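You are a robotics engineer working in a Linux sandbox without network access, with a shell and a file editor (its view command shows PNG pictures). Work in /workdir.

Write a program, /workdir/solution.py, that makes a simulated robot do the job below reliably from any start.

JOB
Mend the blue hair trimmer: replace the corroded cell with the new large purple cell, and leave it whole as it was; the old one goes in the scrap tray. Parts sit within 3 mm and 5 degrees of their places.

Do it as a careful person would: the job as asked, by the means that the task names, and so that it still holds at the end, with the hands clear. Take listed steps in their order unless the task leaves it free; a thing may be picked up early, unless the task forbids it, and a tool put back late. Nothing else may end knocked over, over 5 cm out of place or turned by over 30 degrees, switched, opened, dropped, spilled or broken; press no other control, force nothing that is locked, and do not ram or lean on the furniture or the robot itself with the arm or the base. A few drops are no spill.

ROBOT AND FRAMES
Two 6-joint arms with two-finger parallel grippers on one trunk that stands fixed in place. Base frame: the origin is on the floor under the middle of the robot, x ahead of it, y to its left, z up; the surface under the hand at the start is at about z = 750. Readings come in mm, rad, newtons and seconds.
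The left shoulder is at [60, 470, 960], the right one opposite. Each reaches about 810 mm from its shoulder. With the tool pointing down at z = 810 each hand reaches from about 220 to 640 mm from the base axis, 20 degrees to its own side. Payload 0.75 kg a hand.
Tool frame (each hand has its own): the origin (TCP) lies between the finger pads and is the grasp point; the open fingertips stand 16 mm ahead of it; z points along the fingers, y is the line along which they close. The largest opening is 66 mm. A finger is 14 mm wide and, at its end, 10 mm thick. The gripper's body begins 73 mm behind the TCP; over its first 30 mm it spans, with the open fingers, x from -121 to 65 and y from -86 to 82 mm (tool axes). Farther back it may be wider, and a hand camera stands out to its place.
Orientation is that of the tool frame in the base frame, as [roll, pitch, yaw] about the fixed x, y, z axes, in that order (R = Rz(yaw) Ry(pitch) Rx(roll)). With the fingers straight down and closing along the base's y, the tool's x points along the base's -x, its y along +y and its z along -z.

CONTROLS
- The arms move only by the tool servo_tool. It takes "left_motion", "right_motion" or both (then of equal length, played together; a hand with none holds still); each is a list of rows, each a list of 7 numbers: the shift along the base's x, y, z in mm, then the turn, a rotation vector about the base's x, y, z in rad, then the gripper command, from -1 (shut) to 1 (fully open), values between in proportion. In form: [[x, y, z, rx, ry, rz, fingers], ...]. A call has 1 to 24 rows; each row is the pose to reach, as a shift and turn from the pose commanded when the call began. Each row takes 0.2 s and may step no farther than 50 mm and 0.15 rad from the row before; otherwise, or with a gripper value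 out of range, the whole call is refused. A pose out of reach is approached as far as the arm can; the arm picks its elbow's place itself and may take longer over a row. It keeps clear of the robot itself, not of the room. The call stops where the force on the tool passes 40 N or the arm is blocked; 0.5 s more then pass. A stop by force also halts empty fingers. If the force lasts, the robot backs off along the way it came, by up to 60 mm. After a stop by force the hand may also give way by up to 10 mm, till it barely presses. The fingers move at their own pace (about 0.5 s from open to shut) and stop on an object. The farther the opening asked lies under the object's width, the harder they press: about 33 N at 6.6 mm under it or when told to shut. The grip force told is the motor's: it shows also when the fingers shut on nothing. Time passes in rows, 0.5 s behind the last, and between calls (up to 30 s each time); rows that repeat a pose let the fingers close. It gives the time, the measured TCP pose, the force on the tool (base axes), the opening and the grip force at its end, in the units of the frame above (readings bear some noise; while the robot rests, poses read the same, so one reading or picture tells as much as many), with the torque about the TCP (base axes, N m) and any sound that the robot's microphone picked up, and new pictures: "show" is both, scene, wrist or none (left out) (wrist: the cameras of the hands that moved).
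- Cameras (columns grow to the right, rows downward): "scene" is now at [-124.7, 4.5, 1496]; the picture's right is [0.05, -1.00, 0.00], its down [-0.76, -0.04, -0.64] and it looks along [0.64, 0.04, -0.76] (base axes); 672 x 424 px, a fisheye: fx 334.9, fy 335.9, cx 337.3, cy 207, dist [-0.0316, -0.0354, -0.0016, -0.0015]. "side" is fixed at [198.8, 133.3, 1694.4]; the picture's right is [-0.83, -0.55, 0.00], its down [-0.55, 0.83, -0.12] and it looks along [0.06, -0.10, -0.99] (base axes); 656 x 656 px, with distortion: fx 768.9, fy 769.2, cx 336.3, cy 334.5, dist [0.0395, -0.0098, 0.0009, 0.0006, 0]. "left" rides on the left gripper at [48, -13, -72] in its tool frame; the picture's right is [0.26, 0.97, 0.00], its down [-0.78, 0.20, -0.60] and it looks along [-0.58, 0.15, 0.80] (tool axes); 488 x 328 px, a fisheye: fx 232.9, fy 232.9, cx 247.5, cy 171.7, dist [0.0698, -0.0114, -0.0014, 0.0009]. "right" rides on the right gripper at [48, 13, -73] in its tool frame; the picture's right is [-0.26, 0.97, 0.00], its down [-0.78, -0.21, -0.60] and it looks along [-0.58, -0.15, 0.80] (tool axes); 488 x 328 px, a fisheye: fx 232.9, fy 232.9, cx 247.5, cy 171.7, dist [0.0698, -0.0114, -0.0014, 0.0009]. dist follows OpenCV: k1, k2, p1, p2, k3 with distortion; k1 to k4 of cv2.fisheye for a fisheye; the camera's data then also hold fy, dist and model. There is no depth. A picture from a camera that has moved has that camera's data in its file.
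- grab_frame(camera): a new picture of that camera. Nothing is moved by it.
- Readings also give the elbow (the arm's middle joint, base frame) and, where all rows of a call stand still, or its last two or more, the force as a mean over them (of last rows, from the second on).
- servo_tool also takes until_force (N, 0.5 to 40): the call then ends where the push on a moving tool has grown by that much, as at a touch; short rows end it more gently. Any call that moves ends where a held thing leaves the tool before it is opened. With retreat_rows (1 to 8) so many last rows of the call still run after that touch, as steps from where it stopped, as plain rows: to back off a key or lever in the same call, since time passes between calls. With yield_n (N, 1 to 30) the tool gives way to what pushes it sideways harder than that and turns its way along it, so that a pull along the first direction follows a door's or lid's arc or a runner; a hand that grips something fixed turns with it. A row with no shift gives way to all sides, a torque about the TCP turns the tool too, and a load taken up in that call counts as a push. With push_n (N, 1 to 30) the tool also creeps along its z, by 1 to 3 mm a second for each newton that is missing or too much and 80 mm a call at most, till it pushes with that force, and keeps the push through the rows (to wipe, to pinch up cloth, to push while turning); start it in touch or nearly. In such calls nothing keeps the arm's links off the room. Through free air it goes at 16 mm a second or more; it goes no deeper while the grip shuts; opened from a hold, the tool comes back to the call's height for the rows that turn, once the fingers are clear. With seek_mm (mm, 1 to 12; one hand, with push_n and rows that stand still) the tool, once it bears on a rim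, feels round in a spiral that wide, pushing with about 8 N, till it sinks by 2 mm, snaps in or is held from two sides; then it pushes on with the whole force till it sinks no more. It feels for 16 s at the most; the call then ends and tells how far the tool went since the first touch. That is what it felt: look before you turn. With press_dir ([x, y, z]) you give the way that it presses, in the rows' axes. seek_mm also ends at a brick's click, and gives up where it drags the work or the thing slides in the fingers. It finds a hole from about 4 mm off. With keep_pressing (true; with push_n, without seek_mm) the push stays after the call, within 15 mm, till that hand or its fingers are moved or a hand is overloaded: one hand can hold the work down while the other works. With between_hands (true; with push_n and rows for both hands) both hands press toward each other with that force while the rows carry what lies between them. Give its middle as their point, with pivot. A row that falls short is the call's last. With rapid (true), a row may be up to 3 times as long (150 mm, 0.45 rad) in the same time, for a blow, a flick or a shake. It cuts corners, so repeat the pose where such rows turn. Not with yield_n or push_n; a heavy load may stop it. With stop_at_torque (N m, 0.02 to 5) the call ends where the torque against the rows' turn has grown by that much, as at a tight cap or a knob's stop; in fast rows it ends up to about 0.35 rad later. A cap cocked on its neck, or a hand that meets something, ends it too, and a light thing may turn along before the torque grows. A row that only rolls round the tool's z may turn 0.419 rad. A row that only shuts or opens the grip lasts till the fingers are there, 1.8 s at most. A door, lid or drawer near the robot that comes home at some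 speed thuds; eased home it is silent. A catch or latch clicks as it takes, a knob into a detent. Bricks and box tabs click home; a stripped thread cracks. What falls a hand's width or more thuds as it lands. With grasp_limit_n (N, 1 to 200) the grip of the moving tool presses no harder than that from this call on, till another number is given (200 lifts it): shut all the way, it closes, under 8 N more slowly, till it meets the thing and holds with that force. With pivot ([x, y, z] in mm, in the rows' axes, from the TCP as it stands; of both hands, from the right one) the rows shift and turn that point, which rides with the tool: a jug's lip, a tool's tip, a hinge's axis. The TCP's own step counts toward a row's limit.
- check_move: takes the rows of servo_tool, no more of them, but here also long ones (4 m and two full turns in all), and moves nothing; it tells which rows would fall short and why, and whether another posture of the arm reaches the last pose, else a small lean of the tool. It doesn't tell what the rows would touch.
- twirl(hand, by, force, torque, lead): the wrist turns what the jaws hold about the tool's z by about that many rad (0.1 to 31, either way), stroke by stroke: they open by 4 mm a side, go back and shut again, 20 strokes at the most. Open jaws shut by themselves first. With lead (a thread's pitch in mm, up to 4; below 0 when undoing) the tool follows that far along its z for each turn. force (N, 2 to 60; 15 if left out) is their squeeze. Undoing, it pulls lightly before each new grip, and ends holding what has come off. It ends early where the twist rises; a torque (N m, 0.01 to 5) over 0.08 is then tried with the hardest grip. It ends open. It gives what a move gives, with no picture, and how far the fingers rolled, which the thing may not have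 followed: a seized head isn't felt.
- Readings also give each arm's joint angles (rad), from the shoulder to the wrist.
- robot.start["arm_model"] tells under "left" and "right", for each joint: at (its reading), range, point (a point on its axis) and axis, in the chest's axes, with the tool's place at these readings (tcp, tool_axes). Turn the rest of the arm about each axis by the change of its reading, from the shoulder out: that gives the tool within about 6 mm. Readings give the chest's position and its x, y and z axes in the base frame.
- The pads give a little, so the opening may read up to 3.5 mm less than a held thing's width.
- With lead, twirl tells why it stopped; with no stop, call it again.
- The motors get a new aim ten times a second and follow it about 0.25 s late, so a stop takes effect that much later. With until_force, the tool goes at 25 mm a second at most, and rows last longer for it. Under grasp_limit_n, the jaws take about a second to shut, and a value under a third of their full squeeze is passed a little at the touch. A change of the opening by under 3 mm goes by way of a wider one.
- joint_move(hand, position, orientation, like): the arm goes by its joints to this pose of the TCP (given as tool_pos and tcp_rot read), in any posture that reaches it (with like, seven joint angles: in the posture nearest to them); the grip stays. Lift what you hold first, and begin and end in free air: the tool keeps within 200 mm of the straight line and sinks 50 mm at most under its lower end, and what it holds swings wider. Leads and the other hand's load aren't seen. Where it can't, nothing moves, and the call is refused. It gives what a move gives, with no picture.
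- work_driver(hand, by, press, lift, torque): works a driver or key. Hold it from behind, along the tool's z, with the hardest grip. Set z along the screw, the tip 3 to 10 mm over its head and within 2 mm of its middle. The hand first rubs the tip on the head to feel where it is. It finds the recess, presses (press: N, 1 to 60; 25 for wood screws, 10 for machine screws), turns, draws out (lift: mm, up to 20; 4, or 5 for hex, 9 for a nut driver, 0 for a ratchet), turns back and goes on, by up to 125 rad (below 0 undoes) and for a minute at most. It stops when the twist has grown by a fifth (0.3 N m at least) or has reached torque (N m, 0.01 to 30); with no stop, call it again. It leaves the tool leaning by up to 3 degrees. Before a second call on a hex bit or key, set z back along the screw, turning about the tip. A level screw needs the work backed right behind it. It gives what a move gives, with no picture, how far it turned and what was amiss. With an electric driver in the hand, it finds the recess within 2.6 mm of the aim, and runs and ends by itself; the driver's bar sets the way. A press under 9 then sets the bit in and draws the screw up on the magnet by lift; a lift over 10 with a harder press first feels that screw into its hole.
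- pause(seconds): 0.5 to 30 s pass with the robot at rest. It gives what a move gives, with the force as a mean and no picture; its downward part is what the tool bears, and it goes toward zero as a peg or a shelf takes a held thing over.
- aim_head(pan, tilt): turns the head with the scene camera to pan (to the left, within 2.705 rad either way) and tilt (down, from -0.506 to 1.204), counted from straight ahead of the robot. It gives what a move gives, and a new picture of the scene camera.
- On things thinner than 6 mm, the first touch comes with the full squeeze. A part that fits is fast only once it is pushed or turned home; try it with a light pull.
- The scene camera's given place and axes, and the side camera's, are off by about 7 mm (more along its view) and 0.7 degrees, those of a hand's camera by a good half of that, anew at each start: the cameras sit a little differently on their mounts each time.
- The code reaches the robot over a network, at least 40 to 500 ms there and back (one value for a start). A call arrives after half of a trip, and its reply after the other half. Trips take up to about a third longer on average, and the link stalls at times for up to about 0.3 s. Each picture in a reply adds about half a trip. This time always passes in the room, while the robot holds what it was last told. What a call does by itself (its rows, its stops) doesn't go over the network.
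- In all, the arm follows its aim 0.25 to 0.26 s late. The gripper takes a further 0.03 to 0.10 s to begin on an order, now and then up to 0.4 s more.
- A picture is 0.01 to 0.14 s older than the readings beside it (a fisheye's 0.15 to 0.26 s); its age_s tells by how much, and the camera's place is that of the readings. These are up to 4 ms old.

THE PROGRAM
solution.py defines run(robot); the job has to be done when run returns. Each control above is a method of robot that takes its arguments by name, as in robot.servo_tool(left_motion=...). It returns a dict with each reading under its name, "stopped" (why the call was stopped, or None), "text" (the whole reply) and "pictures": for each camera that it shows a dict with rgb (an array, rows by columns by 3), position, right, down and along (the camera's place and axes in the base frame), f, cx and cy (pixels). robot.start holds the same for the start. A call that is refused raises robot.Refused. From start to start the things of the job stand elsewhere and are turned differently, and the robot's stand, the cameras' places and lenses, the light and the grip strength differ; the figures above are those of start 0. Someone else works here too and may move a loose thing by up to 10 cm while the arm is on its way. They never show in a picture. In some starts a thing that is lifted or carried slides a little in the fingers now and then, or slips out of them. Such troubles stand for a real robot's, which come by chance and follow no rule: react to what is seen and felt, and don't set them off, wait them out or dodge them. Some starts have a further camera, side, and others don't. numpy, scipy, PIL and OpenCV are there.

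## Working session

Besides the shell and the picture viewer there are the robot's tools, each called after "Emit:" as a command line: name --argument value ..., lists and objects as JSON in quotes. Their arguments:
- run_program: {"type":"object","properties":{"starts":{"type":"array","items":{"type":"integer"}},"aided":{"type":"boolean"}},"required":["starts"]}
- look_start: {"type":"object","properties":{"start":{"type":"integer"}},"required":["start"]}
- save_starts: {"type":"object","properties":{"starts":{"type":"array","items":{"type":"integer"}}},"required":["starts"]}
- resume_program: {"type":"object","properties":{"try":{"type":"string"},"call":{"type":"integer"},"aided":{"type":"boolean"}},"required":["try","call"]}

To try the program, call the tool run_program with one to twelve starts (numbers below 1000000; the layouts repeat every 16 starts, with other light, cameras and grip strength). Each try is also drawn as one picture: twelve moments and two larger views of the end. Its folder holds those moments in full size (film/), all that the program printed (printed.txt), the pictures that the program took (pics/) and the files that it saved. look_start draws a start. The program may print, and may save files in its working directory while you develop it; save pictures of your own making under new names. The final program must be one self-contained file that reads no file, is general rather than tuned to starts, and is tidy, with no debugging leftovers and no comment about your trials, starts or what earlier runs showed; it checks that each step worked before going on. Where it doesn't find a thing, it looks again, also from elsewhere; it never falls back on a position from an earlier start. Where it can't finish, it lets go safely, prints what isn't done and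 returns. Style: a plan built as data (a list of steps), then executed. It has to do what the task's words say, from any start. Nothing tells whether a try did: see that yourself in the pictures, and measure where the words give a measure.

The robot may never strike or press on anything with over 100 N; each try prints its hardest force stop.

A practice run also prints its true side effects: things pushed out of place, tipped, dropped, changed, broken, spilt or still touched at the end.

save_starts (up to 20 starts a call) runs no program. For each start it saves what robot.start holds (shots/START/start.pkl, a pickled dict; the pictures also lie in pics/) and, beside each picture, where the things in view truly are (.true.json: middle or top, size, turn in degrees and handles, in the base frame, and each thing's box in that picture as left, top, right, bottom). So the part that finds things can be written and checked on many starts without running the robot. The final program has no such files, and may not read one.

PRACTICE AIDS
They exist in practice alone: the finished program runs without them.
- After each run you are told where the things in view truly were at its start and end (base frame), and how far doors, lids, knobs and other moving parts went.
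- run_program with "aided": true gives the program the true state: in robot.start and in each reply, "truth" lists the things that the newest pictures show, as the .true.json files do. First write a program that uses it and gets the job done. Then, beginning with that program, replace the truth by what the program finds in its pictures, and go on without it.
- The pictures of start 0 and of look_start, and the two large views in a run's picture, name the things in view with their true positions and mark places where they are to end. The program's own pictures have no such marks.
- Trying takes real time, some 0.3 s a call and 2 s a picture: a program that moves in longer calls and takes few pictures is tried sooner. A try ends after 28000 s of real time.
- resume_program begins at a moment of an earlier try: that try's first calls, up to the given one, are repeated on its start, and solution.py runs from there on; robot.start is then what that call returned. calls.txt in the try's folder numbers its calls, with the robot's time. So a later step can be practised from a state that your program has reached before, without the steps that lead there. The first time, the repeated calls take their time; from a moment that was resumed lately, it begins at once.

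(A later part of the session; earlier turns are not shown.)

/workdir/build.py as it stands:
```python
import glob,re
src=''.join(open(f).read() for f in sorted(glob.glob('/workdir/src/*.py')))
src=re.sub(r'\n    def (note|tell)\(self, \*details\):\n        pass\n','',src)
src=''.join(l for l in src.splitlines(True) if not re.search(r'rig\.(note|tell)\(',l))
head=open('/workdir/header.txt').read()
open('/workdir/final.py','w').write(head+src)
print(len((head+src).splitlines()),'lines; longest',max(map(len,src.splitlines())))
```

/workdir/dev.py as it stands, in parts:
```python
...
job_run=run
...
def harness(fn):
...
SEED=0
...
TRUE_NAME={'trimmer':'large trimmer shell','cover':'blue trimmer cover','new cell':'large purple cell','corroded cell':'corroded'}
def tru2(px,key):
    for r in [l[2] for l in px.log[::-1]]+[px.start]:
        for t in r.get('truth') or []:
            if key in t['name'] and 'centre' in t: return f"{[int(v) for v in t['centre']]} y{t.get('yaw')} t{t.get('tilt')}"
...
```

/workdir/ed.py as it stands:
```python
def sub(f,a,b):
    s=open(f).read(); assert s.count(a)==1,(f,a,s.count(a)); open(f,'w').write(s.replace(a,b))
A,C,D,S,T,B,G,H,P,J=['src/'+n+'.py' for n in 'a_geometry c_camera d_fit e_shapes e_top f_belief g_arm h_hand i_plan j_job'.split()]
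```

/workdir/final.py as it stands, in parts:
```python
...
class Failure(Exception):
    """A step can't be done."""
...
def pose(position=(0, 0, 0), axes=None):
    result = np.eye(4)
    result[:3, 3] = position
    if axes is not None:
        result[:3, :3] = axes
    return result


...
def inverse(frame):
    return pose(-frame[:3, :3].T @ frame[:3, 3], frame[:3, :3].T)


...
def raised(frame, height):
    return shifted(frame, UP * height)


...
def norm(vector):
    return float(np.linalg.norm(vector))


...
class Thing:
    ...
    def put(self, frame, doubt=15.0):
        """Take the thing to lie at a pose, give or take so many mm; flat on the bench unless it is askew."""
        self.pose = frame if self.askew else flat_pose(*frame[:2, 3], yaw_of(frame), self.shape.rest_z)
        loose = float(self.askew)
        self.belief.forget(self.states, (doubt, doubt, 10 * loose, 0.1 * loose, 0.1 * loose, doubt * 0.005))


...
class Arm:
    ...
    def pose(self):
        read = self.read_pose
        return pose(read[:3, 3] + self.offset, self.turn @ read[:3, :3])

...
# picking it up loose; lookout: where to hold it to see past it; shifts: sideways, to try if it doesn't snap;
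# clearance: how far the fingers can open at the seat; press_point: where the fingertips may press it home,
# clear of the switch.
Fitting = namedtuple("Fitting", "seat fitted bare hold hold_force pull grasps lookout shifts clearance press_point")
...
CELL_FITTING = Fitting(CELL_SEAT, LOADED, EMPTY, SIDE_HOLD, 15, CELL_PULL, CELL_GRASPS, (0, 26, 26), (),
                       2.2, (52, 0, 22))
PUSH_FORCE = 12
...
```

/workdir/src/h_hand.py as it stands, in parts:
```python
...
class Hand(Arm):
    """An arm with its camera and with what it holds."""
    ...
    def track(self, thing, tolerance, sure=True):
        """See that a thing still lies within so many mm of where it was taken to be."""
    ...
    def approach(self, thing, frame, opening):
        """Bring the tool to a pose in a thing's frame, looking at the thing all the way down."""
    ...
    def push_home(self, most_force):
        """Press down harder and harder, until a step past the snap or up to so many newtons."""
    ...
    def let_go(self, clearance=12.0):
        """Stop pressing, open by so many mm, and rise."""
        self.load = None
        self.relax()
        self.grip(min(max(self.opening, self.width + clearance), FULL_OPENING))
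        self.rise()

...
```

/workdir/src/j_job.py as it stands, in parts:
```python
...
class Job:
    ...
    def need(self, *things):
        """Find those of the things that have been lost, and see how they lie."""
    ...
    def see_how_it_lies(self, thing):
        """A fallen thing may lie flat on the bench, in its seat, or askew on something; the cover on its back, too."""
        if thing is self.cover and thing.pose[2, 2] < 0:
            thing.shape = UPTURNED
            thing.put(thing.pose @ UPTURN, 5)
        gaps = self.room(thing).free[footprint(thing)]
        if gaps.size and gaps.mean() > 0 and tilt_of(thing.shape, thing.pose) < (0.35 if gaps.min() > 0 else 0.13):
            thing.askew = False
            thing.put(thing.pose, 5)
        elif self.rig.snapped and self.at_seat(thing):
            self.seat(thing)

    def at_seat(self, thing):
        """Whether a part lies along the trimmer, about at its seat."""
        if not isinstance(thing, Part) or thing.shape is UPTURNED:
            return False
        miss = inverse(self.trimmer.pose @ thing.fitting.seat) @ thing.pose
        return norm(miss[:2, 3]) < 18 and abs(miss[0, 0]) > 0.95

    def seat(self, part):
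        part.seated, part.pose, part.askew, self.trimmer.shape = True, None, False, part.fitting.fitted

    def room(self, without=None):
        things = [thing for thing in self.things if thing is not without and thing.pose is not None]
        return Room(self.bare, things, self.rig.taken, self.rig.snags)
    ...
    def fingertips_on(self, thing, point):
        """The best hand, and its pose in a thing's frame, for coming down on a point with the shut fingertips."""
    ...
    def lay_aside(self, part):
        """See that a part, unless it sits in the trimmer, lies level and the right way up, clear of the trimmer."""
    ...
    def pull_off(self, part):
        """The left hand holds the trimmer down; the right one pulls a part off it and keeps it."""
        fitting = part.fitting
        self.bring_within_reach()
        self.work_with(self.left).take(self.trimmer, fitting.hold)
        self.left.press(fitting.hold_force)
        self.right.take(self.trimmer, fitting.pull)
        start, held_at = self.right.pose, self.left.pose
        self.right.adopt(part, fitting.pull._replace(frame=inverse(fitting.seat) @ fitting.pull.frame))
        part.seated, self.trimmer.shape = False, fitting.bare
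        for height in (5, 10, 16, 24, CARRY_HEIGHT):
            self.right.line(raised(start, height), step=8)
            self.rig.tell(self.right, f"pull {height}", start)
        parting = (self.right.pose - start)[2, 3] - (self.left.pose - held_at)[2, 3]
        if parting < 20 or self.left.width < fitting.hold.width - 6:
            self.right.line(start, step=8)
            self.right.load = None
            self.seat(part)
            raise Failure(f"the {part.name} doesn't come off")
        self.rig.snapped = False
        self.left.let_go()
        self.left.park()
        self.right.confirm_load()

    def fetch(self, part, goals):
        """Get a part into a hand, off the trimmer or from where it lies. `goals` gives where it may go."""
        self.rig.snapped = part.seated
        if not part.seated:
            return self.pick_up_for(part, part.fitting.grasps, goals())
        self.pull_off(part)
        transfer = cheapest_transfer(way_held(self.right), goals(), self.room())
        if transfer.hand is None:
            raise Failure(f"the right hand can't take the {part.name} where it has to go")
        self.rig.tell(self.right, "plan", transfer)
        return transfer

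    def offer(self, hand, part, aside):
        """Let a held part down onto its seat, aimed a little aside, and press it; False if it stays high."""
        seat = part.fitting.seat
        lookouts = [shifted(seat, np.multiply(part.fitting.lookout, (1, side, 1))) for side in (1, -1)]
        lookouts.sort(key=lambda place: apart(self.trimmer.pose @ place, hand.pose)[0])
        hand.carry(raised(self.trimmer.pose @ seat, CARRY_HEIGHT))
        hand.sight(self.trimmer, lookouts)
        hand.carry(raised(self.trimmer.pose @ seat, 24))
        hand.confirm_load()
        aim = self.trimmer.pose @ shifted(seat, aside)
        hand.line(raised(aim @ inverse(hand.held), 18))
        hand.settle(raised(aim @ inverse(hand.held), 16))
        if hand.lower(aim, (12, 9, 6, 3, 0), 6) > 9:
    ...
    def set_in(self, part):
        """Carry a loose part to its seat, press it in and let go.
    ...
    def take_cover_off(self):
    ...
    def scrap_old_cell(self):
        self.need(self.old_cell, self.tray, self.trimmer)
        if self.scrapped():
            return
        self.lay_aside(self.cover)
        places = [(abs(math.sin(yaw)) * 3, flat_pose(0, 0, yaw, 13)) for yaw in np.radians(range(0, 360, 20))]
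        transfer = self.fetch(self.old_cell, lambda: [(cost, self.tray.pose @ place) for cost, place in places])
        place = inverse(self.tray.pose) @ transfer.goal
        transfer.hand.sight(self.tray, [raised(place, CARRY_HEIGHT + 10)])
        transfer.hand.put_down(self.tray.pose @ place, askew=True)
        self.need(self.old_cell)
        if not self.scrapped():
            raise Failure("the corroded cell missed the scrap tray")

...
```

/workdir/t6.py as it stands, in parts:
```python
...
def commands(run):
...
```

Emit:
run_program --starts '[99,60,62,100,97,106]' --aided true

```text
start 99: the program ran to its end; ended at 499 s after 273 calls; force stops 0; side effects: none; picture: runs/045_start99/film.png
truly, at the start (base frame, mm): large trimmer shell middle [363.0, 41.0, 764.0], turned -57.0 degrees; large purple cell middle [230.0, 123.0, 759.0], turned 3.0 degrees; blue trimmer cover middle [373.0, 27.0, 769.0], turned -57.0 degrees; scrap tray top [280.0, -185.0, 754.0], turned -90.0 degrees; scrap tray middle [280.0, -185.0, 762.0], turned -90.0 degrees; new parts tray middle [275.0, 220.0, 756.0], turned -90.0 degrees; cell charger plug middle [525.0, 327.0, 806.0], turned 0.0 degrees; cell charger cord middle [534.0, 235.0, 757.0]; charger button middle [558.0, 120.0, 775.0], slid to -0.0 (shut 0.0, open 1.0); cell charger spring contact middle [587.0, 112.0, 780.0], slid to -0.6 (shut -1.0, open 2.0); battery cell middle [505.0, -80.0, 759.0], turned 180.0 degrees; cell charger middle [570.0, 90.0, 768.0], turned -90.0 degrees; battery cell middle [505.0, -38.0, 759.0], turned 180.0 degrees; flux brush middle [468.0, -253.0, 754.0], turned -92.0 degrees; spare cell tray middle [505.0, -40.0, 754.0], turned 90.0 degrees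; battery cell middle [505.0, 4.0, 759.0], turned 180.0 degrees
truly, at the end (base frame, mm): large trimmer shell middle [351.0, 41.0, 764.0], turned -61.0 degrees; large purple cell middle [376.0, -5.0, 763.0], turned -62.0 degrees; blue trimmer cover middle [359.0, 26.0, 769.0], turned -61.0 degrees; corroded cell middle [284.0, -182.0, 763.0], turned -49.0 degrees; scrap tray top [280.0, -185.0, 754.0], turned -90.0 degrees; new parts tray middle [275.0, 220.0, 756.0], turned -90.0 degrees; stubby screwdriver middle [468.0, -410.0, 766.0], turned 95.0 degrees; contact cleaner nozzle middle [534.0, -516.0, 964.0], slid to -0.0 (shut 0.0, open 3.0); scrap tray middle [280.0, -185.0, 762.0], turned -90.0 degrees; contact cleaner can middle [534.0, -508.0, 853.0], turned 90.0 degrees; cell charger plug middle [525.0, 327.0, 806.0], turned 0.0 degrees; flux brush middle [468.0, -253.0, 754.0], turned -92.0 degrees; computer mouse middle [535.0, -350.0, 772.0], turned 174.0 degrees; clear tape roll middle [532.0, -448.0, 762.0], turned 90.0 degrees; flux tin lid middle [534.0, -248.0, 768.0], turned 90.0 degrees; flux tin middle [534.0, -248.0, 761.0], turned 90.0 degrees
truly, parts that move: charger button slides from 0 (shut) to 1 (open) mm: -0 at the start, -0 to -0 on the way, -0 at the end; cell charger spring contact slides from -1 (shut) to 2 (open) mm: -0.6 at the start, -0.6 to -0.6 on the way, -0.6 at the end; contact cleaner nozzle slides from 0 (shut) to 3 (open) mm: -0 at the start, -0 to -0 on the way, -0 at the end; soldering iron button slides from 0 (shut) to 1 (open) mm: -0 at the start, -0 to -0 on the way, -0 at the end
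Trouble: the new cell lies elsewhere
Trouble: stopped in row 11 (left hand): the held thing left the tool; the commanded pose is now the measured o
Done: the trimmer has its new cell and is closed; the corroded cell is in the scrap tray.
END calls 273 t 499.0 real 825 cpu 96

start 60: the program ran to its end; ended at 893 s after 337 calls; force stops 0; side effects: tr body is still touched; picture: runs/045_start60/film.png
truly, at the start (base frame, mm): large trimmer shell middle [405.0, 95.0, 764.0], turned -118.0 degrees; large purple cell middle [296.0, 244.0, 759.0], turned 116.0 degrees; blue trimmer cover middle [397.0, 80.0, 769.0], turned -118.0 degrees; scrap tray top [380.0, -135.0, 754.0], turned -90.0 degrees; scrap tray middle [380.0, -135.0, 762.0], turned -90.0 degrees; new parts tray middle [375.0, 270.0, 756.0], turned -90.0 degrees; battery cell middle [605.0, -30.0, 759.0], turned 180.0 degrees; battery cell middle [605.0, 12.0, 759.0], turned 180.0 degrees; flux brush middle [568.0, -203.0, 754.0], turned -92.0 degrees; spare cell tray middle [605.0, 10.0, 754.0], turned 90.0 degrees; battery cell middle [605.0, 54.0, 759.0], turned 180.0 degrees; cell charger plug middle [625.0, 377.0, 806.0], turned 0.0 degrees; brass wool pot middle [634.0, -118.0, 766.0], turned 90.0 degrees; flux tin lid middle [634.0, -198.0, 768.0], turned 90.0 degrees; cell charger cord middle [634.0, 285.0, 757.0]; flux tin middle [634.0, -198.0, 761.0], turned 90.0 degrees
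truly, at the end (base frame, mm): large trimmer shell middle [225.0, -422.0, 937.0], turned 29.0 degrees; large trimmer motor middle [198.0, -436.0, 926.0], turned 29.0 degrees; switch board middle [227.0, -420.0, 938.0], turned 29.0 degrees; large purple cell middle [296.0, 244.0, 759.0], turned 116.0 degrees; blue trimmer cover middle [504.0, -100.0, 760.0], turned -88.0 degrees; corroded cell middle [269.0, -397.0, 951.0], turned 28.0 degrees; scrap tray top [380.0, -135.0, 754.0], turned -90.0 degrees; new parts tray middle [375.0, 270.0, 756.0], turned -90.0 degrees; scrap tray middle [380.0, -135.0, 762.0], turned -90.0 degrees; stubby screwdriver middle [568.0, -360.0, 766.0], turned 95.0 degrees; contact cleaner nozzle middle [634.0, -466.0, 964.0], slid to -0.0 (shut 0.0, open 3.0); contact cleaner can middle [634.0, -458.0, 853.0], turned 90.0 degrees; cell charger plug middle [625.0, 377.0, 806.0], turned 0.0 degrees; clear tape roll middle [632.0, -398.0, 762.0], turned 90.0 degrees; flux brush middle [568.0, -203.0, 754.0], turned -92.0 degrees; computer mouse middle [635.0, -300.0, 772.0], turned 174.0 degrees
truly, parts that move: contact cleaner nozzle slides from 0 (shut) to 3 (open) mm: -0 at the start, -0 to -0 on the way, -0 at the end; charger button slides from 0 (shut) to 1 (open) mm: -0 at the start, -0 to -0 on the way, -0 at the end; cell charger spring contact slides from -1 (shut) to 2 (open) mm: -0.6 at the start, -0.6 to -0.6 on the way, -0.6 at the end; cell tester spring contact slides from -1 (shut) to 2 (open) mm: -0.6 at the start, -0.6 to -0.6 on the way, -0.6 at the end; soldering iron button slides from 0 (shut) to 1 (open) mm: -0 at the start, -0 to -0 on the way, -0 at the end; bit case lid turns from 0 (shut) to 115 (open) degrees: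 -0 at the start, -0 to -0 on the way, -0 at the end; combination pliers handle turns from 0 (shut) to 28 (open) degrees: 0 at the start, 0 to 0 on the way, 0 at the end
Trouble: DROP cover [84] from [503.7 -82.9 757.9] -> [504, -101, 760] y-89.0 t0
Trouble: the held thing left the tool
Trouble: DROP corroded cell [133] from [322.1   4.5 807.8] -> [315, 0, 768] y-92.0 t6
Trouble: the held thing left the tool
Trouble: something is in the way of the corroded cell
Trouble: the corroded cell isn't where it was
Trouble: the corroded cell lies elsewhere
Trouble: the corroded cell isn't where it was x5
Not done: put the corroded cell in the scrap tray; fit the new cell; put the cover back on; put the trimmer ba
END calls 337 t 893.3 real 1570 cpu 244

start 62: the program ran to its end; ended at 3924 s after 1096 calls; force stops 0; side effects: none; picture: runs/045_start62/film.png
truly, at the start (base frame, mm): large trimmer shell middle [427.0, 4.0, 764.0], turned -103.0 degrees; large purple cell middle [542.0, -110.0, 759.0], turned 77.0 degrees; blue trimmer cover middle [423.0, -12.0, 769.0], turned -103.0 degrees; scrap tray top [430.0, -235.0, 754.0], turned -90.0 degrees; scrap tray middle [430.0, -235.0, 762.0], turned -90.0 degrees; new parts tray middle [425.0, 170.0, 756.0], turned -90.0 degrees; flux brush middle [618.0, -303.0, 754.0], turned -92.0 degrees; battery cell middle [655.0, -130.0, 759.0], turned 180.0 degrees; battery cell middle [655.0, -88.0, 759.0], turned 180.0 degrees; spare cell tray middle [655.0, -90.0, 754.0], turned 90.0 degrees; brass wool pot middle [684.0, -218.0, 766.0], turned 90.0 degrees; battery cell middle [655.0, -46.0, 759.0], turned 180.0 degrees; flux tin lid middle [684.0, -298.0, 768.0], turned 90.0 degrees; flux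 tin middle [684.0, -298.0, 761.0], turned 90.0 degrees; cell charger plug middle [675.0, 277.0, 806.0], turned 0.0 degrees; cell charger cord middle [684.0, 185.0, 757.0]
truly, at the end (base frame, mm): large trimmer shell middle [549.0, 25.0, 764.0], turned -64.0 degrees; large purple cell middle [542.0, -110.0, 759.0], turned 77.0 degrees; blue trimmer cover middle [557.0, 10.0, 771.0], turned -63.0 degrees; scrap tray top [430.0, -235.0, 754.0], turned -90.0 degrees; scrap tray middle [430.0, -235.0, 762.0], turned -90.0 degrees; new parts tray middle [425.0, 170.0, 756.0], turned -90.0 degrees; stubby screwdriver middle [618.0, -460.0, 766.0], turned 95.0 degrees; flux brush middle [618.0, -303.0, 754.0], turned -92.0 degrees
truly, parts that move: contact cleaner nozzle slides from 0 (shut) to 3 (open) mm: -0 at the start, -0 to -0 on the way, -0 at the end; charger button slides from 0 (shut) to 1 (open) mm: -0 at the start, -0 to -0 on the way, -0 at the end; cell charger spring contact slides from -1 (shut) to 2 (open) mm: -0.6 at the start, -0.6 to -0.6 on the way, -0.6 at the end; cell tester spring contact slides from -1 (shut) to 2 (open) mm: -0.6 at the start, -0.6 to -0.6 on the way, -0.6 at the end
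Trouble: DROP cover [45] from [429.2  12.8 795.9] -> [421, -9, 772] y-105.0 t1
Trouble: the held thing left the tool
Trouble: DROP cover [84] from [428.8  16.5 796.7] -> [420, -7, 771] y-105.0 t0
Trouble: the held thing left the tool
Trouble: something is in the way of the cover x2
Trouble: the trimmer isn't where it was
Trouble: the trimmer is nowhere to be seen x8
Not done: put the corroded cell in the scrap tray; fit the new cell; put the cover back on; put the trimmer ba
END calls 1096 t 3924.2 real 5733 cpu 1553

start 100: the program ran to its end; ended at 648 s after 371 calls; force stops 0; side effects: none; picture: runs/045_start100/film.png
truly, at the start (base frame, mm): large trimmer shell middle [353.0, 22.0, 764.0], turned -104.0 degrees; large purple cell middle [251.0, -60.0, 759.0], turned 76.0 degrees; blue trimmer cover middle [349.0, 5.0, 769.0], turned -104.0 degrees; scrap tray top [280.0, -185.0, 754.0], turned -90.0 degrees; new parts tray middle [275.0, 220.0, 756.0], turned -90.0 degrees; cell charger plug middle [525.0, 327.0, 806.0], turned 0.0 degrees; cell charger cord middle [534.0, 235.0, 757.0]; charger button middle [558.0, 120.0, 775.0], slid to -0.0 (shut 0.0, open 1.0); scrap tray middle [280.0, -185.0, 762.0], turned -90.0 degrees; cell charger spring contact middle [587.0, 112.0, 780.0], slid to -0.6 (shut -1.0, open 2.0); cell charger middle [570.0, 90.0, 768.0], turned -90.0 degrees; battery cell middle [505.0, 4.0, 759.0], turned 180.0 degrees; battery cell middle [505.0, -80.0, 759.0], turned 180.0 degrees; flux brush middle [468.0, -253.0, 754.0], turned -92.0 degrees; battery cell middle [505.0, -38.0, 759.0], turned 180.0 degrees; brass wool pot middle [534.0, -168.0, 766.0], turned 90.0 degrees
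truly, at the end (base frame, mm): large trimmer shell middle [352.0, 28.0, 764.0], turned -110.0 degrees; large purple cell middle [333.0, -21.0, 763.0], turned -111.0 degrees; blue trimmer cover middle [346.0, 12.0, 769.0], turned -111.0 degrees; corroded cell middle [282.0, -182.0, 763.0], turned 90.0 degrees; scrap tray top [280.0, -185.0, 754.0], turned -90.0 degrees; new parts tray middle [275.0, 220.0, 756.0], turned -90.0 degrees; stubby screwdriver middle [468.0, -410.0, 766.0], turned 95.0 degrees; contact cleaner nozzle middle [534.0, -516.0, 964.0], slid to -0.0 (shut 0.0, open 3.0); scrap tray middle [280.0, -185.0, 762.0], turned -90.0 degrees; contact cleaner can middle [534.0, -508.0, 853.0], turned 90.0 degrees; cell charger plug middle [525.0, 327.0, 806.0], turned 0.0 degrees; flux brush middle [468.0, -253.0, 754.0], turned -92.0 degrees; computer mouse middle [535.0, -350.0, 772.0], turned 174.0 degrees; clear tape roll middle [532.0, -448.0, 762.0], turned 90.0 degrees; flux tin lid middle [534.0, -248.0, 768.0], turned 90.0 degrees; flux tin middle [534.0, -248.0, 761.0], turned 90.0 degrees
truly, parts that move: charger button slides from 0 (shut) to 1 (open) mm: -0 at the start, -0 to -0 on the way, -0 at the end; cell charger spring contact slides from -1 (shut) to 2 (open) mm: -0.6 at the start, -0.6 to -0.6 on the way, -0.6 at the end; combination pliers handle turns from 0 (shut) to 28 (open) degrees: 0 at the start, 0 to 0 on the way, 0 at the end; contact cleaner nozzle slides from 0 (shut) to 3 (open) mm: -0 at the start, -0 to -0 on the way, -0 at the end; soldering iron button slides from 0 (shut) to 1 (open) mm: -0 at the start, -0 to -0 on the way, -0 at the end
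Trouble: DROP corroded cell [100] from [330.  -28.2 809. ] -> [333, -20, 769] y-106.0 t12
Trouble: the held thing left the tool
Trouble: DROP corroded cell [138] from [336.  -26.1 818.6] -> [336, -21, 769] y-111.0 t14
Trouble: the held thing left the tool
Trouble: MISFIT [ 7.4 -3.1  0. ]
Done: the trimmer has its new cell and is closed; the corroded cell is in the scrap tray.
END calls 371 t 647.8 real 1071 cpu 135

start 97: the program ran to its end; ended at 634 s after 387 calls; force stops 0; side effects: none; picture: runs/045_start97/film.png
truly, at the start (base frame, mm): large trimmer shell middle [475.0, 71.0, 764.0], turned -90.0 degrees; large purple cell middle [374.0, 96.0, 759.0], turned 171.0 degrees; blue trimmer cover middle [475.0, 54.0, 769.0], turned -90.0 degrees; scrap tray top [380.0, -185.0, 754.0], turned -90.0 degrees; scrap tray middle [380.0, -185.0, 762.0], turned -90.0 degrees; new parts tray middle [375.0, 220.0, 756.0], turned -90.0 degrees; battery cell middle [605.0, -80.0, 759.0], turned 180.0 degrees; battery cell middle [605.0, -38.0, 759.0], turned 180.0 degrees; spare cell tray middle [605.0, -40.0, 754.0], turned 90.0 degrees; flux brush middle [568.0, -253.0, 754.0], turned -92.0 degrees; battery cell middle [605.0, 4.0, 759.0], turned 180.0 degrees; brass wool pot middle [634.0, -168.0, 766.0], turned 90.0 degrees; flux tin lid middle [634.0, -248.0, 768.0], turned 90.0 degrees; flux tin middle [634.0, -248.0, 761.0], turned 90.0 degrees; cell charger plug middle [625.0, 327.0, 806.0], turned 0.0 degrees; cell charger cord middle [634.0, 235.0, 757.0]
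truly, at the end (base frame, mm): large trimmer shell middle [477.0, 77.0, 764.0], turned -92.0 degrees; large purple cell middle [476.0, 24.0, 763.0], turned -91.0 degrees; blue trimmer cover middle [477.0, 60.0, 769.0], turned -91.0 degrees; corroded cell middle [378.0, -179.0, 763.0], turned 92.0 degrees; scrap tray top [380.0, -185.0, 754.0], turned -90.0 degrees; new parts tray middle [375.0, 220.0, 756.0], turned -90.0 degrees; scrap tray middle [380.0, -185.0, 762.0], turned -90.0 degrees; stubby screwdriver middle [568.0, -410.0, 766.0], turned 95.0 degrees; contact cleaner nozzle middle [634.0, -516.0, 964.0], slid to -0.0 (shut 0.0, open 3.0); flux brush middle [568.0, -253.0, 754.0], turned -92.0 degrees; cell charger plug middle [625.0, 327.0, 806.0], turned 0.0 degrees; contact cleaner can middle [634.0, -508.0, 853.0], turned 90.0 degrees; computer mouse middle [635.0, -350.0, 772.0], turned 174.0 degrees; clear tape roll middle [632.0, -448.0, 762.0], turned 90.0 degrees; flux tin lid middle [634.0, -248.0, 768.0], turned 90.0 degrees; flux tin middle [634.0, -248.0, 761.0], turned 90.0 degrees
truly, parts that move: contact cleaner nozzle slides from 0 (shut) to 3 (open) mm: -0 at the start, -0 to -0 on the way, -0 at the end; cell charger spring contact slides from -1 (shut) to 2 (open) mm: -0.6 at the start, -0.6 to -0.6 on the way, -0.6 at the end; charger button slides from 0 (shut) to 1 (open) mm: -0 at the start, -0 to -0 on the way, -0 at the end
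Trouble: DROP corroded cell [136] from [440.2 -20.6 806.2] -> [439, -11, 770] y-103.0 t13
Trouble: the held thing left the tool
Trouble: DROP corroded cell [173] from [ 391.5 -153.7  816.5] -> [443, -99, 759] y11.0 t176
Trouble: the held thing left the tool
Trouble: the corroded cell isn't where it was
Trouble: DROP new cell [242] from [376.5  93.4 805.5] -> [372, 94, 759] y170.0 t19
Trouble: the held thing left the tool
Trouble: MISFIT [-6.5  4.7  0. ]
Trouble: MISFIT [-4.7 -4.9  0. ]
Done: the trimmer has its new cell and is closed; the corroded cell is in the scrap tray.
END calls 387 t 633.9 real 1008 cpu 100

start 106: the program ran to its end; ended at 609 s after 345 calls; force stops 0; side effects: none; picture: runs/045_start106/film.png
truly, at the start (base frame, mm): large trimmer shell middle [396.0, -44.0, 764.0], turned -129.0 degrees; large purple cell middle [278.0, 6.0, 759.0], turned -82.0 degrees; blue trimmer cover middle [385.0, -58.0, 769.0], turned -129.0 degrees; scrap tray top [330.0, -235.0, 754.0], turned -90.0 degrees; scrap tray middle [330.0, -235.0, 762.0], turned -90.0 degrees; flux brush middle [518.0, -303.0, 754.0], turned -92.0 degrees; flux tin lid middle [584.0, -298.0, 768.0], turned 90.0 degrees; brass wool pot middle [584.0, -218.0, 766.0], turned 90.0 degrees; flux tin middle [584.0, -298.0, 761.0], turned 90.0 degrees; battery cell middle [555.0, -130.0, 759.0], turned 180.0 degrees; computer mouse middle [585.0, -400.0, 772.0], turned 174.0 degrees; new parts tray middle [325.0, 170.0, 756.0], turned -90.0 degrees; stubby screwdriver middle [518.0, -460.0, 766.0], turned 95.0 degrees; battery cell middle [555.0, -88.0, 759.0], turned 180.0 degrees; soldering iron button middle [654.0, -268.0, 794.0], slid to -0.0 (shut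 0.0, open 1.0); spare cell tray middle [555.0, -90.0, 754.0], turned 90.0 degrees
truly, at the end (base frame, mm): large trimmer shell middle [388.0, -38.0, 764.0], turned -132.0 degrees; large trimmer motor middle [409.0, -15.0, 763.0], turned -132.0 degrees; switch board middle [386.0, -41.0, 764.0], turned -132.0 degrees; large purple cell middle [352.0, -78.0, 763.0], turned -131.0 degrees; blue trimmer cover middle [376.0, -51.0, 769.0], turned -132.0 degrees; corroded cell middle [364.0, -242.0, 763.0], turned -90.0 degrees; scrap tray top [330.0, -235.0, 754.0], turned -90.0 degrees; scrap tray middle [330.0, -235.0, 762.0], turned -90.0 degrees; new parts tray middle [325.0, 170.0, 756.0], turned -90.0 degrees; stubby screwdriver middle [518.0, -460.0, 766.0], turned 95.0 degrees; flux brush middle [518.0, -303.0, 754.0], turned -92.0 degrees; computer mouse middle [585.0, -400.0, 772.0], turned 174.0 degrees; contact cleaner can middle [584.0, -558.0, 853.0], turned 90.0 degrees; cell charger plug middle [575.0, 277.0, 806.0], turned 0.0 degrees; flux tin lid middle [584.0, -298.0, 768.0], turned 90.0 degrees; clear tape roll middle [582.0, -498.0, 762.0], turned 90.0 degrees
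truly, parts that move: soldering iron button slides from 0 (shut) to 1 (open) mm: -0 at the start, -0 to -0 on the way, -0 at the end; contact cleaner nozzle slides from 0 (shut) to 3 (open) mm: -0 at the start, -0 to -0 on the way, -0 at the end; charger button slides from 0 (shut) to 1 (open) mm: -0 at the start, -0 to -0 on the way, -0 at the end; cell charger spring contact slides from -1 (shut) to 2 (open) mm: -0.6 at the start, -0.6 to -0.6 on the way, -0.6 at the end; cell tester spring contact slides from -1 (shut) to 2 (open) mm: -0.6 at the start, -0.6 to -0.6 on the way, -0.6 at the end
Trouble: DROP corroded cell [144] from [ 328.  -204.   818.4] -> [358, -242, 763] y-90.0 t102
Trouble: the held thing left the tool
Trouble: the fingers didn't close on the corroded cell
Trouble: MISFIT [-4.6 -0.3  0. ]
Done: the trimmer has its new cell and is closed; the corroded cell is in the scrap tray.
END calls 345 t 609.2 real 988 cpu 128
```

```bash
cd /workdir; sed -n '/DROP corroded/,$p' runs/045_start60/out.txt | cut -c1-135 | head -16; echo; sed -n '/DROP cover \[84/,$p' runs/045_start62/out.txt | cut -c1-150 | head -42
```

```text
Trouble: DROP corroded cell [133] from [322.1   4.5 807.8] -> [315, 0, 768] y-92.0 t6
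Trouble: the held thing left the tool
[148] see l corroded 0.91/49 at [325.3   7.1 772.3] -92.6 d=[-0.6  1.7  7.3] [ 0.   1.3 -2.3] err=[7.4 5.6 2.2] [-0.6  0.9  2.7]
[148] plan r wide cost 5.9 at [-8.  0. -4.] axis [-2.5  0.  -9.7] roll -0.2 open 32 goal [ 382.5 -130. ] -90
[152] see r corroded 0.88/51 at [320.7   2.8 769.5] -93.5 d=[ 4.6 -4.4 -2.8] [ 0.1  2.  -0.9] err=[ 6.1 -1.8 -0.5] [-0.8  0.4  1.6]
[155] see r corroded 0.86/71 at [321.1   3.9 771.9] -95.5 d=[-1.3  0.4  2.4] [ 0.   4.  -1.9] err=[ 6.1 -1.8 -0.5] [-0.8  0.4  1.6]
[160] see r corroded 0.69/70 at [320.5   2.7 768.1] -94.6 d=[ 1.7 -0.6 -3.6] [ 0.  -3.6  0.8] err=[ 6.1 -1.8 -0.5] [-0.8  0.4  1.6]
[165] at grasp r t=329.6 e=[-0.4  1.   1.2] [-0.1  0.1 -0.3] F=[ 1.   0.1 11.1] w=32.0 m=0.42
[166] gripped r t=331.2 e=[ 2.5 -0.1 -5.1] [ 0.  -0.6 -0.6] F=[-1.4  1.4  5.4] w=16.9 m=0.42
[168] held r corroded 0.83/65 d=[ 0.2 -0.2  3.8] [ 0.   2.4 -1.3] w=16.9
[170] see r scrap 0.61/57 at [ 385.7 -132.1  748. ] 89.0 d=[-2.1 -3.2 -2. ] [-0.  -0.6 -1. ] err=[ 6.1 -1.8 -0.5] [-0.8  0.4  1.6]
[172] held r corroded 0.83/62 d=[ 0.1  0.5 -0.4] [ 0.  -0.3  0.8] w=16.9
[173] !! t=344.8 ['heard: snap']
[173] lower 14 r t=344.8 e=[ 0.3  0.9 14.9] [ 0.2  0.2 -0.2] F=[ 0.3 -0.2  4.8] w=16.5 m=0.43
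[174] lower 7 r t=346.0 e=[-0.   1.3 13.9] [ 0.2  0.4 -0.3] F=[ 5.4 -4.6 15.3] w=16.5 m=0.42
Trouble: something is in the way of the corroded cell

Trouble: DROP cover [84] from [428.8  16.5 796.7] -> [420, -7, 771] y-105.0 t0
Trouble: the held thing left the tool
[96] see l cover 0.81/101 at [427.9  18.8 750.7] -105.9 d=[-0.   0.5 -0.5] [ 0.4 -0.1 -0.1] err=[2.7 6.7 1.4] [1.5 0.8 1.9]
[96] STUDY True [427.2   0.2 768.5] rpy [ -13.1    3.3 -105.9] true [420, -7, 771] y-105.0 t0
[96] plan l wide cost 12.5 at [-12.   0.  16.] axis [ 4.3 -0.  -9. ] roll 0 open 55 goal [547.9 158.8] -96
[98] see l cover 0.91/96 at [423.   18.1 742.8] -105.7 d=[ 2.5 -2.7 -8.6] [10.8 -4.3 -0.4] err=[2.7 6.7 1.4] [1.5 0.8 1.9]
[101] see l cover 1.00/150 at [428.1  16.2 751.7] -105.8 d=[0.6 5.  9.1] [ 3.5  1.3 -0.1] err=[2.7 6.7 1.4] [1.5 0.8 1.9]
[105] see l cover 0.99/170 at [427.6  16.2 751.8] -105.9 d=[ 0.1 -0.4  0.1] [-0.4  0.1 -0.1] err=[2.7 6.7 1.4] [1.5 0.8 1.9]
[110] at grasp l t=201.3 e=[-0.3 -0.  -0.8] [-0.1 -0.  -0.1] F=[-2.9 -7.6 -1.8] w=54.9 m=0.31
[111] gripped l t=202.8 e=[-0.1  0.4 -0.5] [-0.2  0.2 -0. ] F=[-1.9 -5.2  0.2] w=44.7 m=0.32
[113] held l cover 0.98/149 d=[-0.1  0.1  0.6] [ 0.2 -0.4  0.6] w=44.7
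[115] held l cover 0.99/151 d=[-0.2 -0.1 -0.2] [-0.1  0.3 -0.1] w=44.7
[116] lower 14 l t=210.2 e=[ 1.7  1.  12.4] [ 0.2 -0.5 -0.1] F=[0.8 0.7 2.9] w=44.7 m=0.28
[117] lower 7 l t=211.3 e=[-0.5 -3.1 12. ] [-0.6  0.2 -0.3] F=[2.8 7.7 7.4] w=44.7 m=0.27
Trouble: something is in the way of the cover
[120] plan l wide cost 7.1 at [-11.7   0.1  15.6] axis [ 4.3 -0.1 -9. ] roll 0 open 55 goal [465.6 280.5] -176
[122] held l cover 0.92/140 d=[-0.2  0.3  0.5] [ 0.1  0.3 -0. ] w=44.7
[123] lower 14 l t=222.6 e=[15.7  4.5 43.8] [ 1.1 -3.7  5.1] F=[-18.2   8.8  30.8] w=44.7 m=0.32
Trouble: something is in the way of the cover
[126] plan l wide cost 18.1 at [-11.6  -0.1  15. ] axis [ 4.4 -0.1 -9. ] roll 0 open 55 goal [549.8  33.9] -65
[129] held l cover 0.88/133 d=[-0.1 -0.2 -0.4] [ 0.2  0.2 -0.1] w=44.7
[130] lower 14 l t=235.8 e=[ 0.8 -0.  12.5] [-0.3 -0.4 -0.1] F=[4.5 1.6 1.3] w=44.7 m=0.21
[131] lower 7 l t=236.9 e=[-2.5 -1.9 12.3] [-0.3  0.7 -0. ] F=[5.6 3.4 6.3] w=44.7 m=0.20
[143] see l cover 1.00/128 at [556.5  36.3 751.8] -64.4 d=[ 0.  0. -0.] [ 0.1 -0.   0. ] err=[2.7 6.7 1.4] [1.5 0.8 1.9]
[143] STUDY True [563.2  20.4 770.8] rpy [  2.4   0.8 -64.4] true [557, 10, 771] y-63.0 t0
STEP scrap_old_cell log 143 t 259.7
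[145] see l loaded 0.00/1 at [445.7  -9.9 751. ] -97.0 d=[17.4 22.5  1. ] [0.  0.  7.3] err=[2.7 6.7 1.4] [1.5 0.8 1.9]
Trouble: the trimmer isn't where it was
[150] see l loaded 0.02/6 at [438.7  -6.5 757.9] -100.8 d=[15.9 14.8  7.9] [-0.   0.   3.5] err=[2.7 6.7 1.4] [1.5 0.8 1.9]
[156] see r loaded 0.17/60 at [552.1 -38.9 739.5] -99.2 d=[  5.4  -0.4 -10.5] [-0.8 -0.3 -9.2] err=[4.1 2.9 1.2] [ 0.7 -0.   0.6]
[161] see l loaded 0.30/116 at [570.6  12.7 762.2] 118.1 d=[-26.8 -16.4  12.2] [-0.6 -0.8  3.1] err=[2.7 6.7 1.4] [1.5 0.8 1.9]
[166] see r loaded 0.16/62 at [ 533.3 -156.1  740. ] 76.6 d=[  4.6   8.2 -10. ] [ 0.1 -0.5 -8.4] err=[4.1 2.9 1.2] [ 0.7 -0.   0.6]
[172] see r loaded 0.14/53 at [548.5 -35.7 748.7] -95.4 d=[ 2.2  6.  -1.3] [-0.2  1.5 -5.4] err=[4.1 2.9 1.2] [ 0.7 -0.   0.6]
[174] see r loaded 0.17/60 at [ 535.  -155.5  738.4] 78.9 d=[  6.3  -3.4 -11.6] [ 0.2 -1.9 -6.1] err=[4.1 2.9 1.2] [ 0.7 -0.   0.6]
[179] see l loaded 0.26/87 at [557.5  19.7 730.1] 118.3 d=[-19.1 -16.5 -19.9] [0.6 3.6 3.3] err=[2.7 6.7 1.4] [1.5 0.8 1.9]
[186] see r loaded 0.12/45 at [576.8 -21.9 744.3] -94.1 d=[-14.1  14.3  -5.7] [-0.2 -0.5 -4.1] err=[4.1 2.9 1.2] [ 0.7 -0.   0.6]
[191] see l loaded 0.27/104 at [568.1  10.9 757. ] 114.8 d=[-20.9  -5.3   7. ] [-0.5  0.2 -0.2] err=[2.7 6.7 1.4] [1.5 0.8 1.9]
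[196] see r loaded 0.17/61 at [ 534.2 -155.8  735.2] 79.3 d=[  6.1  11.7 -14.8] [ 0.2 -0.7 -0.7] err=[4.1 2.9 1.2] [ 0.7 -0.   0.6]
[206] see r loaded 0.08/28 at [270.9 -39.4 751.1] 178.2 d=[15.   6.8  1.1] [ 0.3 -1.2  3.2] err=[4.1 2.9 1.2] [ 0.7 -0.   0.6]
[214] see r loaded 0.06/22 at [334.1 -49.5 742. ] 154.5 d=[10.5  1.3 -8. ] [ 0.2 -0.8  9.5] err=[4.1 2.9 1.2] [ 0.7 -0.   0.6]
[216] see r loaded 0.04/15 at [ 431.3 -129.9  754.3] 145.5 d=[-18.2  17.4   4.3] [-0.1 -0.5 -4.5] err=[4.1 2.9 1.2] [ 0.7 -0.   0.6]
[223] see r loaded 0.17/62 at [ 375.3 -192.1  749.9] 6.3 d=[ 6.5 -9.8 -0.1] [-0.7 -1.6 -8.7] err=[4.1 2.9 1.2] [ 0.7 -0.   0.6]
```

```bash
cd /workdir && grep -c "press . .* w=0.0" runs/044_*/out.txt runs/045_*/out.txt | tr '\n' ' '; cat > /tmp/e7.py <<'EOF'
from ed import *
sub(J,'''        elif self.rig.snapped and self.at_seat(thing):
            self.seat(thing)
''','''        elif self.at_seat(thing):
            self.press_home(thing)
''')
sub(J,'''    def seat(self, part):
        part.seated, part.pose, part.askew, self.trimmer.shape = True, None, False, part.fitting.fitted
''','''    def seat(self, part):
        part.seated, part.pose, self.trimmer.shape = True, None, part.fitting.fitted
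        part.askew = part.lost = False
        self.trimmer.put(self.trimmer.pose, 5)
''')
sub(J,'''        self.seat(part)
        self.trimmer.put(self.trimmer.pose, 5)
        self.leave(hand, part)

    def press_home(self, part):
        """Press with the shut fingertips on a part that lies in its seat."""
        hand, touch = self.fingertips_on(self.trimmer, part.fitting.press_point)
        hand.approach(self.trimmer, touch, 0)
        hand.push_home(PUSH_FORCE + 4)
        self.leave(hand, part)

    def leave(self, hand, part):
        """Let go of a part in the trimmer and, if it has snapped in, see that the whole looks as it should."""
        hand.let_go(part.fitting.clearance)
        if self.rig.snapped:
            hand.track(self.trimmer, 50)

    def install(self, part):
        """Snap a part into the trimmer. If an earlier try has left it loose there, it is taken off again first."""
        if part.seated and not self.rig.snapped:
            part.seated, part.askew, part.lost, self.trimmer.shape = False, True, True, part.fitting.bare
            part.put(self.trimmer.pose @ part.fitting.seat)
        self.lay_aside(part)
        self.need(self.trimmer)
        if not part.seated:
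            self.set_in(part)
        if not self.rig.snapped:
            self.press_home(part)
        if not self.rig.snapped:
            raise Failure(f"the {part.name} doesn't snap in")
''','''        part.askew = part.lost = True
        part.put(self.trimmer.pose @ fitting.seat)
        hand.let_go(fitting.clearance)
        if self.rig.snapped:
            self.seat(part)
            hand.track(self.trimmer, 50)

    def press_home(self, part):
        """Snap in a part that lies at its seat, with the shut fingertips: half in, it would lift the trimmer along."""
        if not self.rig.snapped:
            hand, touch = self.fingertips_on(part, part.fitting.press_point)
            hand.approach(part, touch, 0)
            hand.push_home(PUSH_FORCE + 4)
            hand.let_go(part.fitting.clearance)
        if self.rig.snapped:
            self.seat(part)

    def install(self, part):
        self.lay_aside(part)
        self.need(self.trimmer)
        if not part.seated:
            self.set_in(part)
            self.need(part)
        if not part.seated:
            raise Failure(f"the {part.name} doesn't snap in")
''')
sub(J,'''        self.lay_aside(self.cover)
        places''','''        self.take_cover_off()
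        places''')
sub(P,'''2.2, (52, 0, 22))''','''2.2, (0, 0, 9))''')
sub(P,'''press_point: where the fingertips may press it home,
# clear of the switch.''','''press_point: where on it the fingertips may press it
# home, clear of the switch.''')
EOF
PYTHONPATH=/workdir python /tmp/e7.py; awk 'length>119' src/*.py; python build.py
```

```text
runs/044_start100/out.txt:0 runs/044_start101/out.txt:0 runs/044_start102/out.txt:0 runs/044_start103/out.txt:0 runs/044_start104/out.txt:0 runs/044_start105/out.txt:0 runs/044_start106/out.txt:0 runs/044_start107/out.txt:0 runs/044_start96/out.txt:0 runs/044_start97/out.txt:0 runs/044_start98/out.txt:0 runs/044_start99/out.txt:4 runs/045_start100/out.txt:5 runs/045_start106/out.txt:0 runs/045_start60/out.txt:0 runs/045_start62/out.txt:0 runs/045_start97/out.txt:0 runs/045_start99/out.txt:0 1893 lines; longest 119
```

```bash
cd /workdir && cat >> dev.py <<'EOF'
_hunt=Job.hunt; _HUNTS=[0]
def hunt(job,thing,views):
    try: _hunt(job,thing,views)
    except Failure:
        _HUNTS[0]+=1
        if _HUNTS[0]>=3: raise RuntimeError('three hopeless hunts: '+thing.name)
        raise
Job.hunt=hunt
def drill_seat(px,quota,chance=0.35):
    """drops right above the seat"""
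    rng=np.random.default_rng(int(abs(px.start['left_tool_pos'][0]*1000))+SEED); quota=dict(quota)
    send=Hand.send
    def slip_send(hand,commands):
        t=hand.load
        if isinstance(t,Part) and quota.get(t.name,0)>0:
            tr=next(o for o in hand.rig.belief.owners if getattr(o,'name','')=='trimmer')
            m=inverse(tr.pose@t.fitting.seat)@hand.pose@hand.held
            if norm(m[:2,3])<8 and m[2,3]>11 and not hand.rig.snapped and rng.random()<chance:
                quota[t.name]-=1; w=hand.width; hand.load=None; hand.opening=min(w+10,66)
                try: Arm.send(hand,commands[:2]+[commands[:2][-1]]*3); Arm.send(hand,[raised(hand.command,h) for h in (10,20,30)])
                except Failure as f: print('x',f)
                hand.opening=0
                try: Arm.send(hand,[hand.command]*3)
                except Failure as f: print('x',f)
                hand.load=t; px.grab_frame(camera=hand.side)
                print(f'Trouble: DROP {t.name} [{len(px.log)}] from {m[:3,3]} -> {tru2(px,TRUE_NAME[t.name])}')
                raise Failure('the held thing left the tool')
        send(hand,commands)
    Hand.send=slip_send
    pull=Job.pull_off
    def pull2(job,part):
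        pull(job,part)
        if part is job.cover and quota['cover']<1: quota['cover']=quota.pop('again',0)
    Job.pull_off=pull2
    job_run(px)
EOF
cat > solution.py <<'EOF'
import sys,os; sys.path.insert(0,'/workdir')
import dev
k=int(os.getcwd().split('start')[-1])
dev.SEED=1
run=dev.harness(lambda px: dev.drill_seat(px,{'cover':1+k%2,'again':1,'new cell':1+(k+1)%2,'corroded cell':1},0.5))
EOF
cp -r src bak/src_2240
```

```text
(no output)
```

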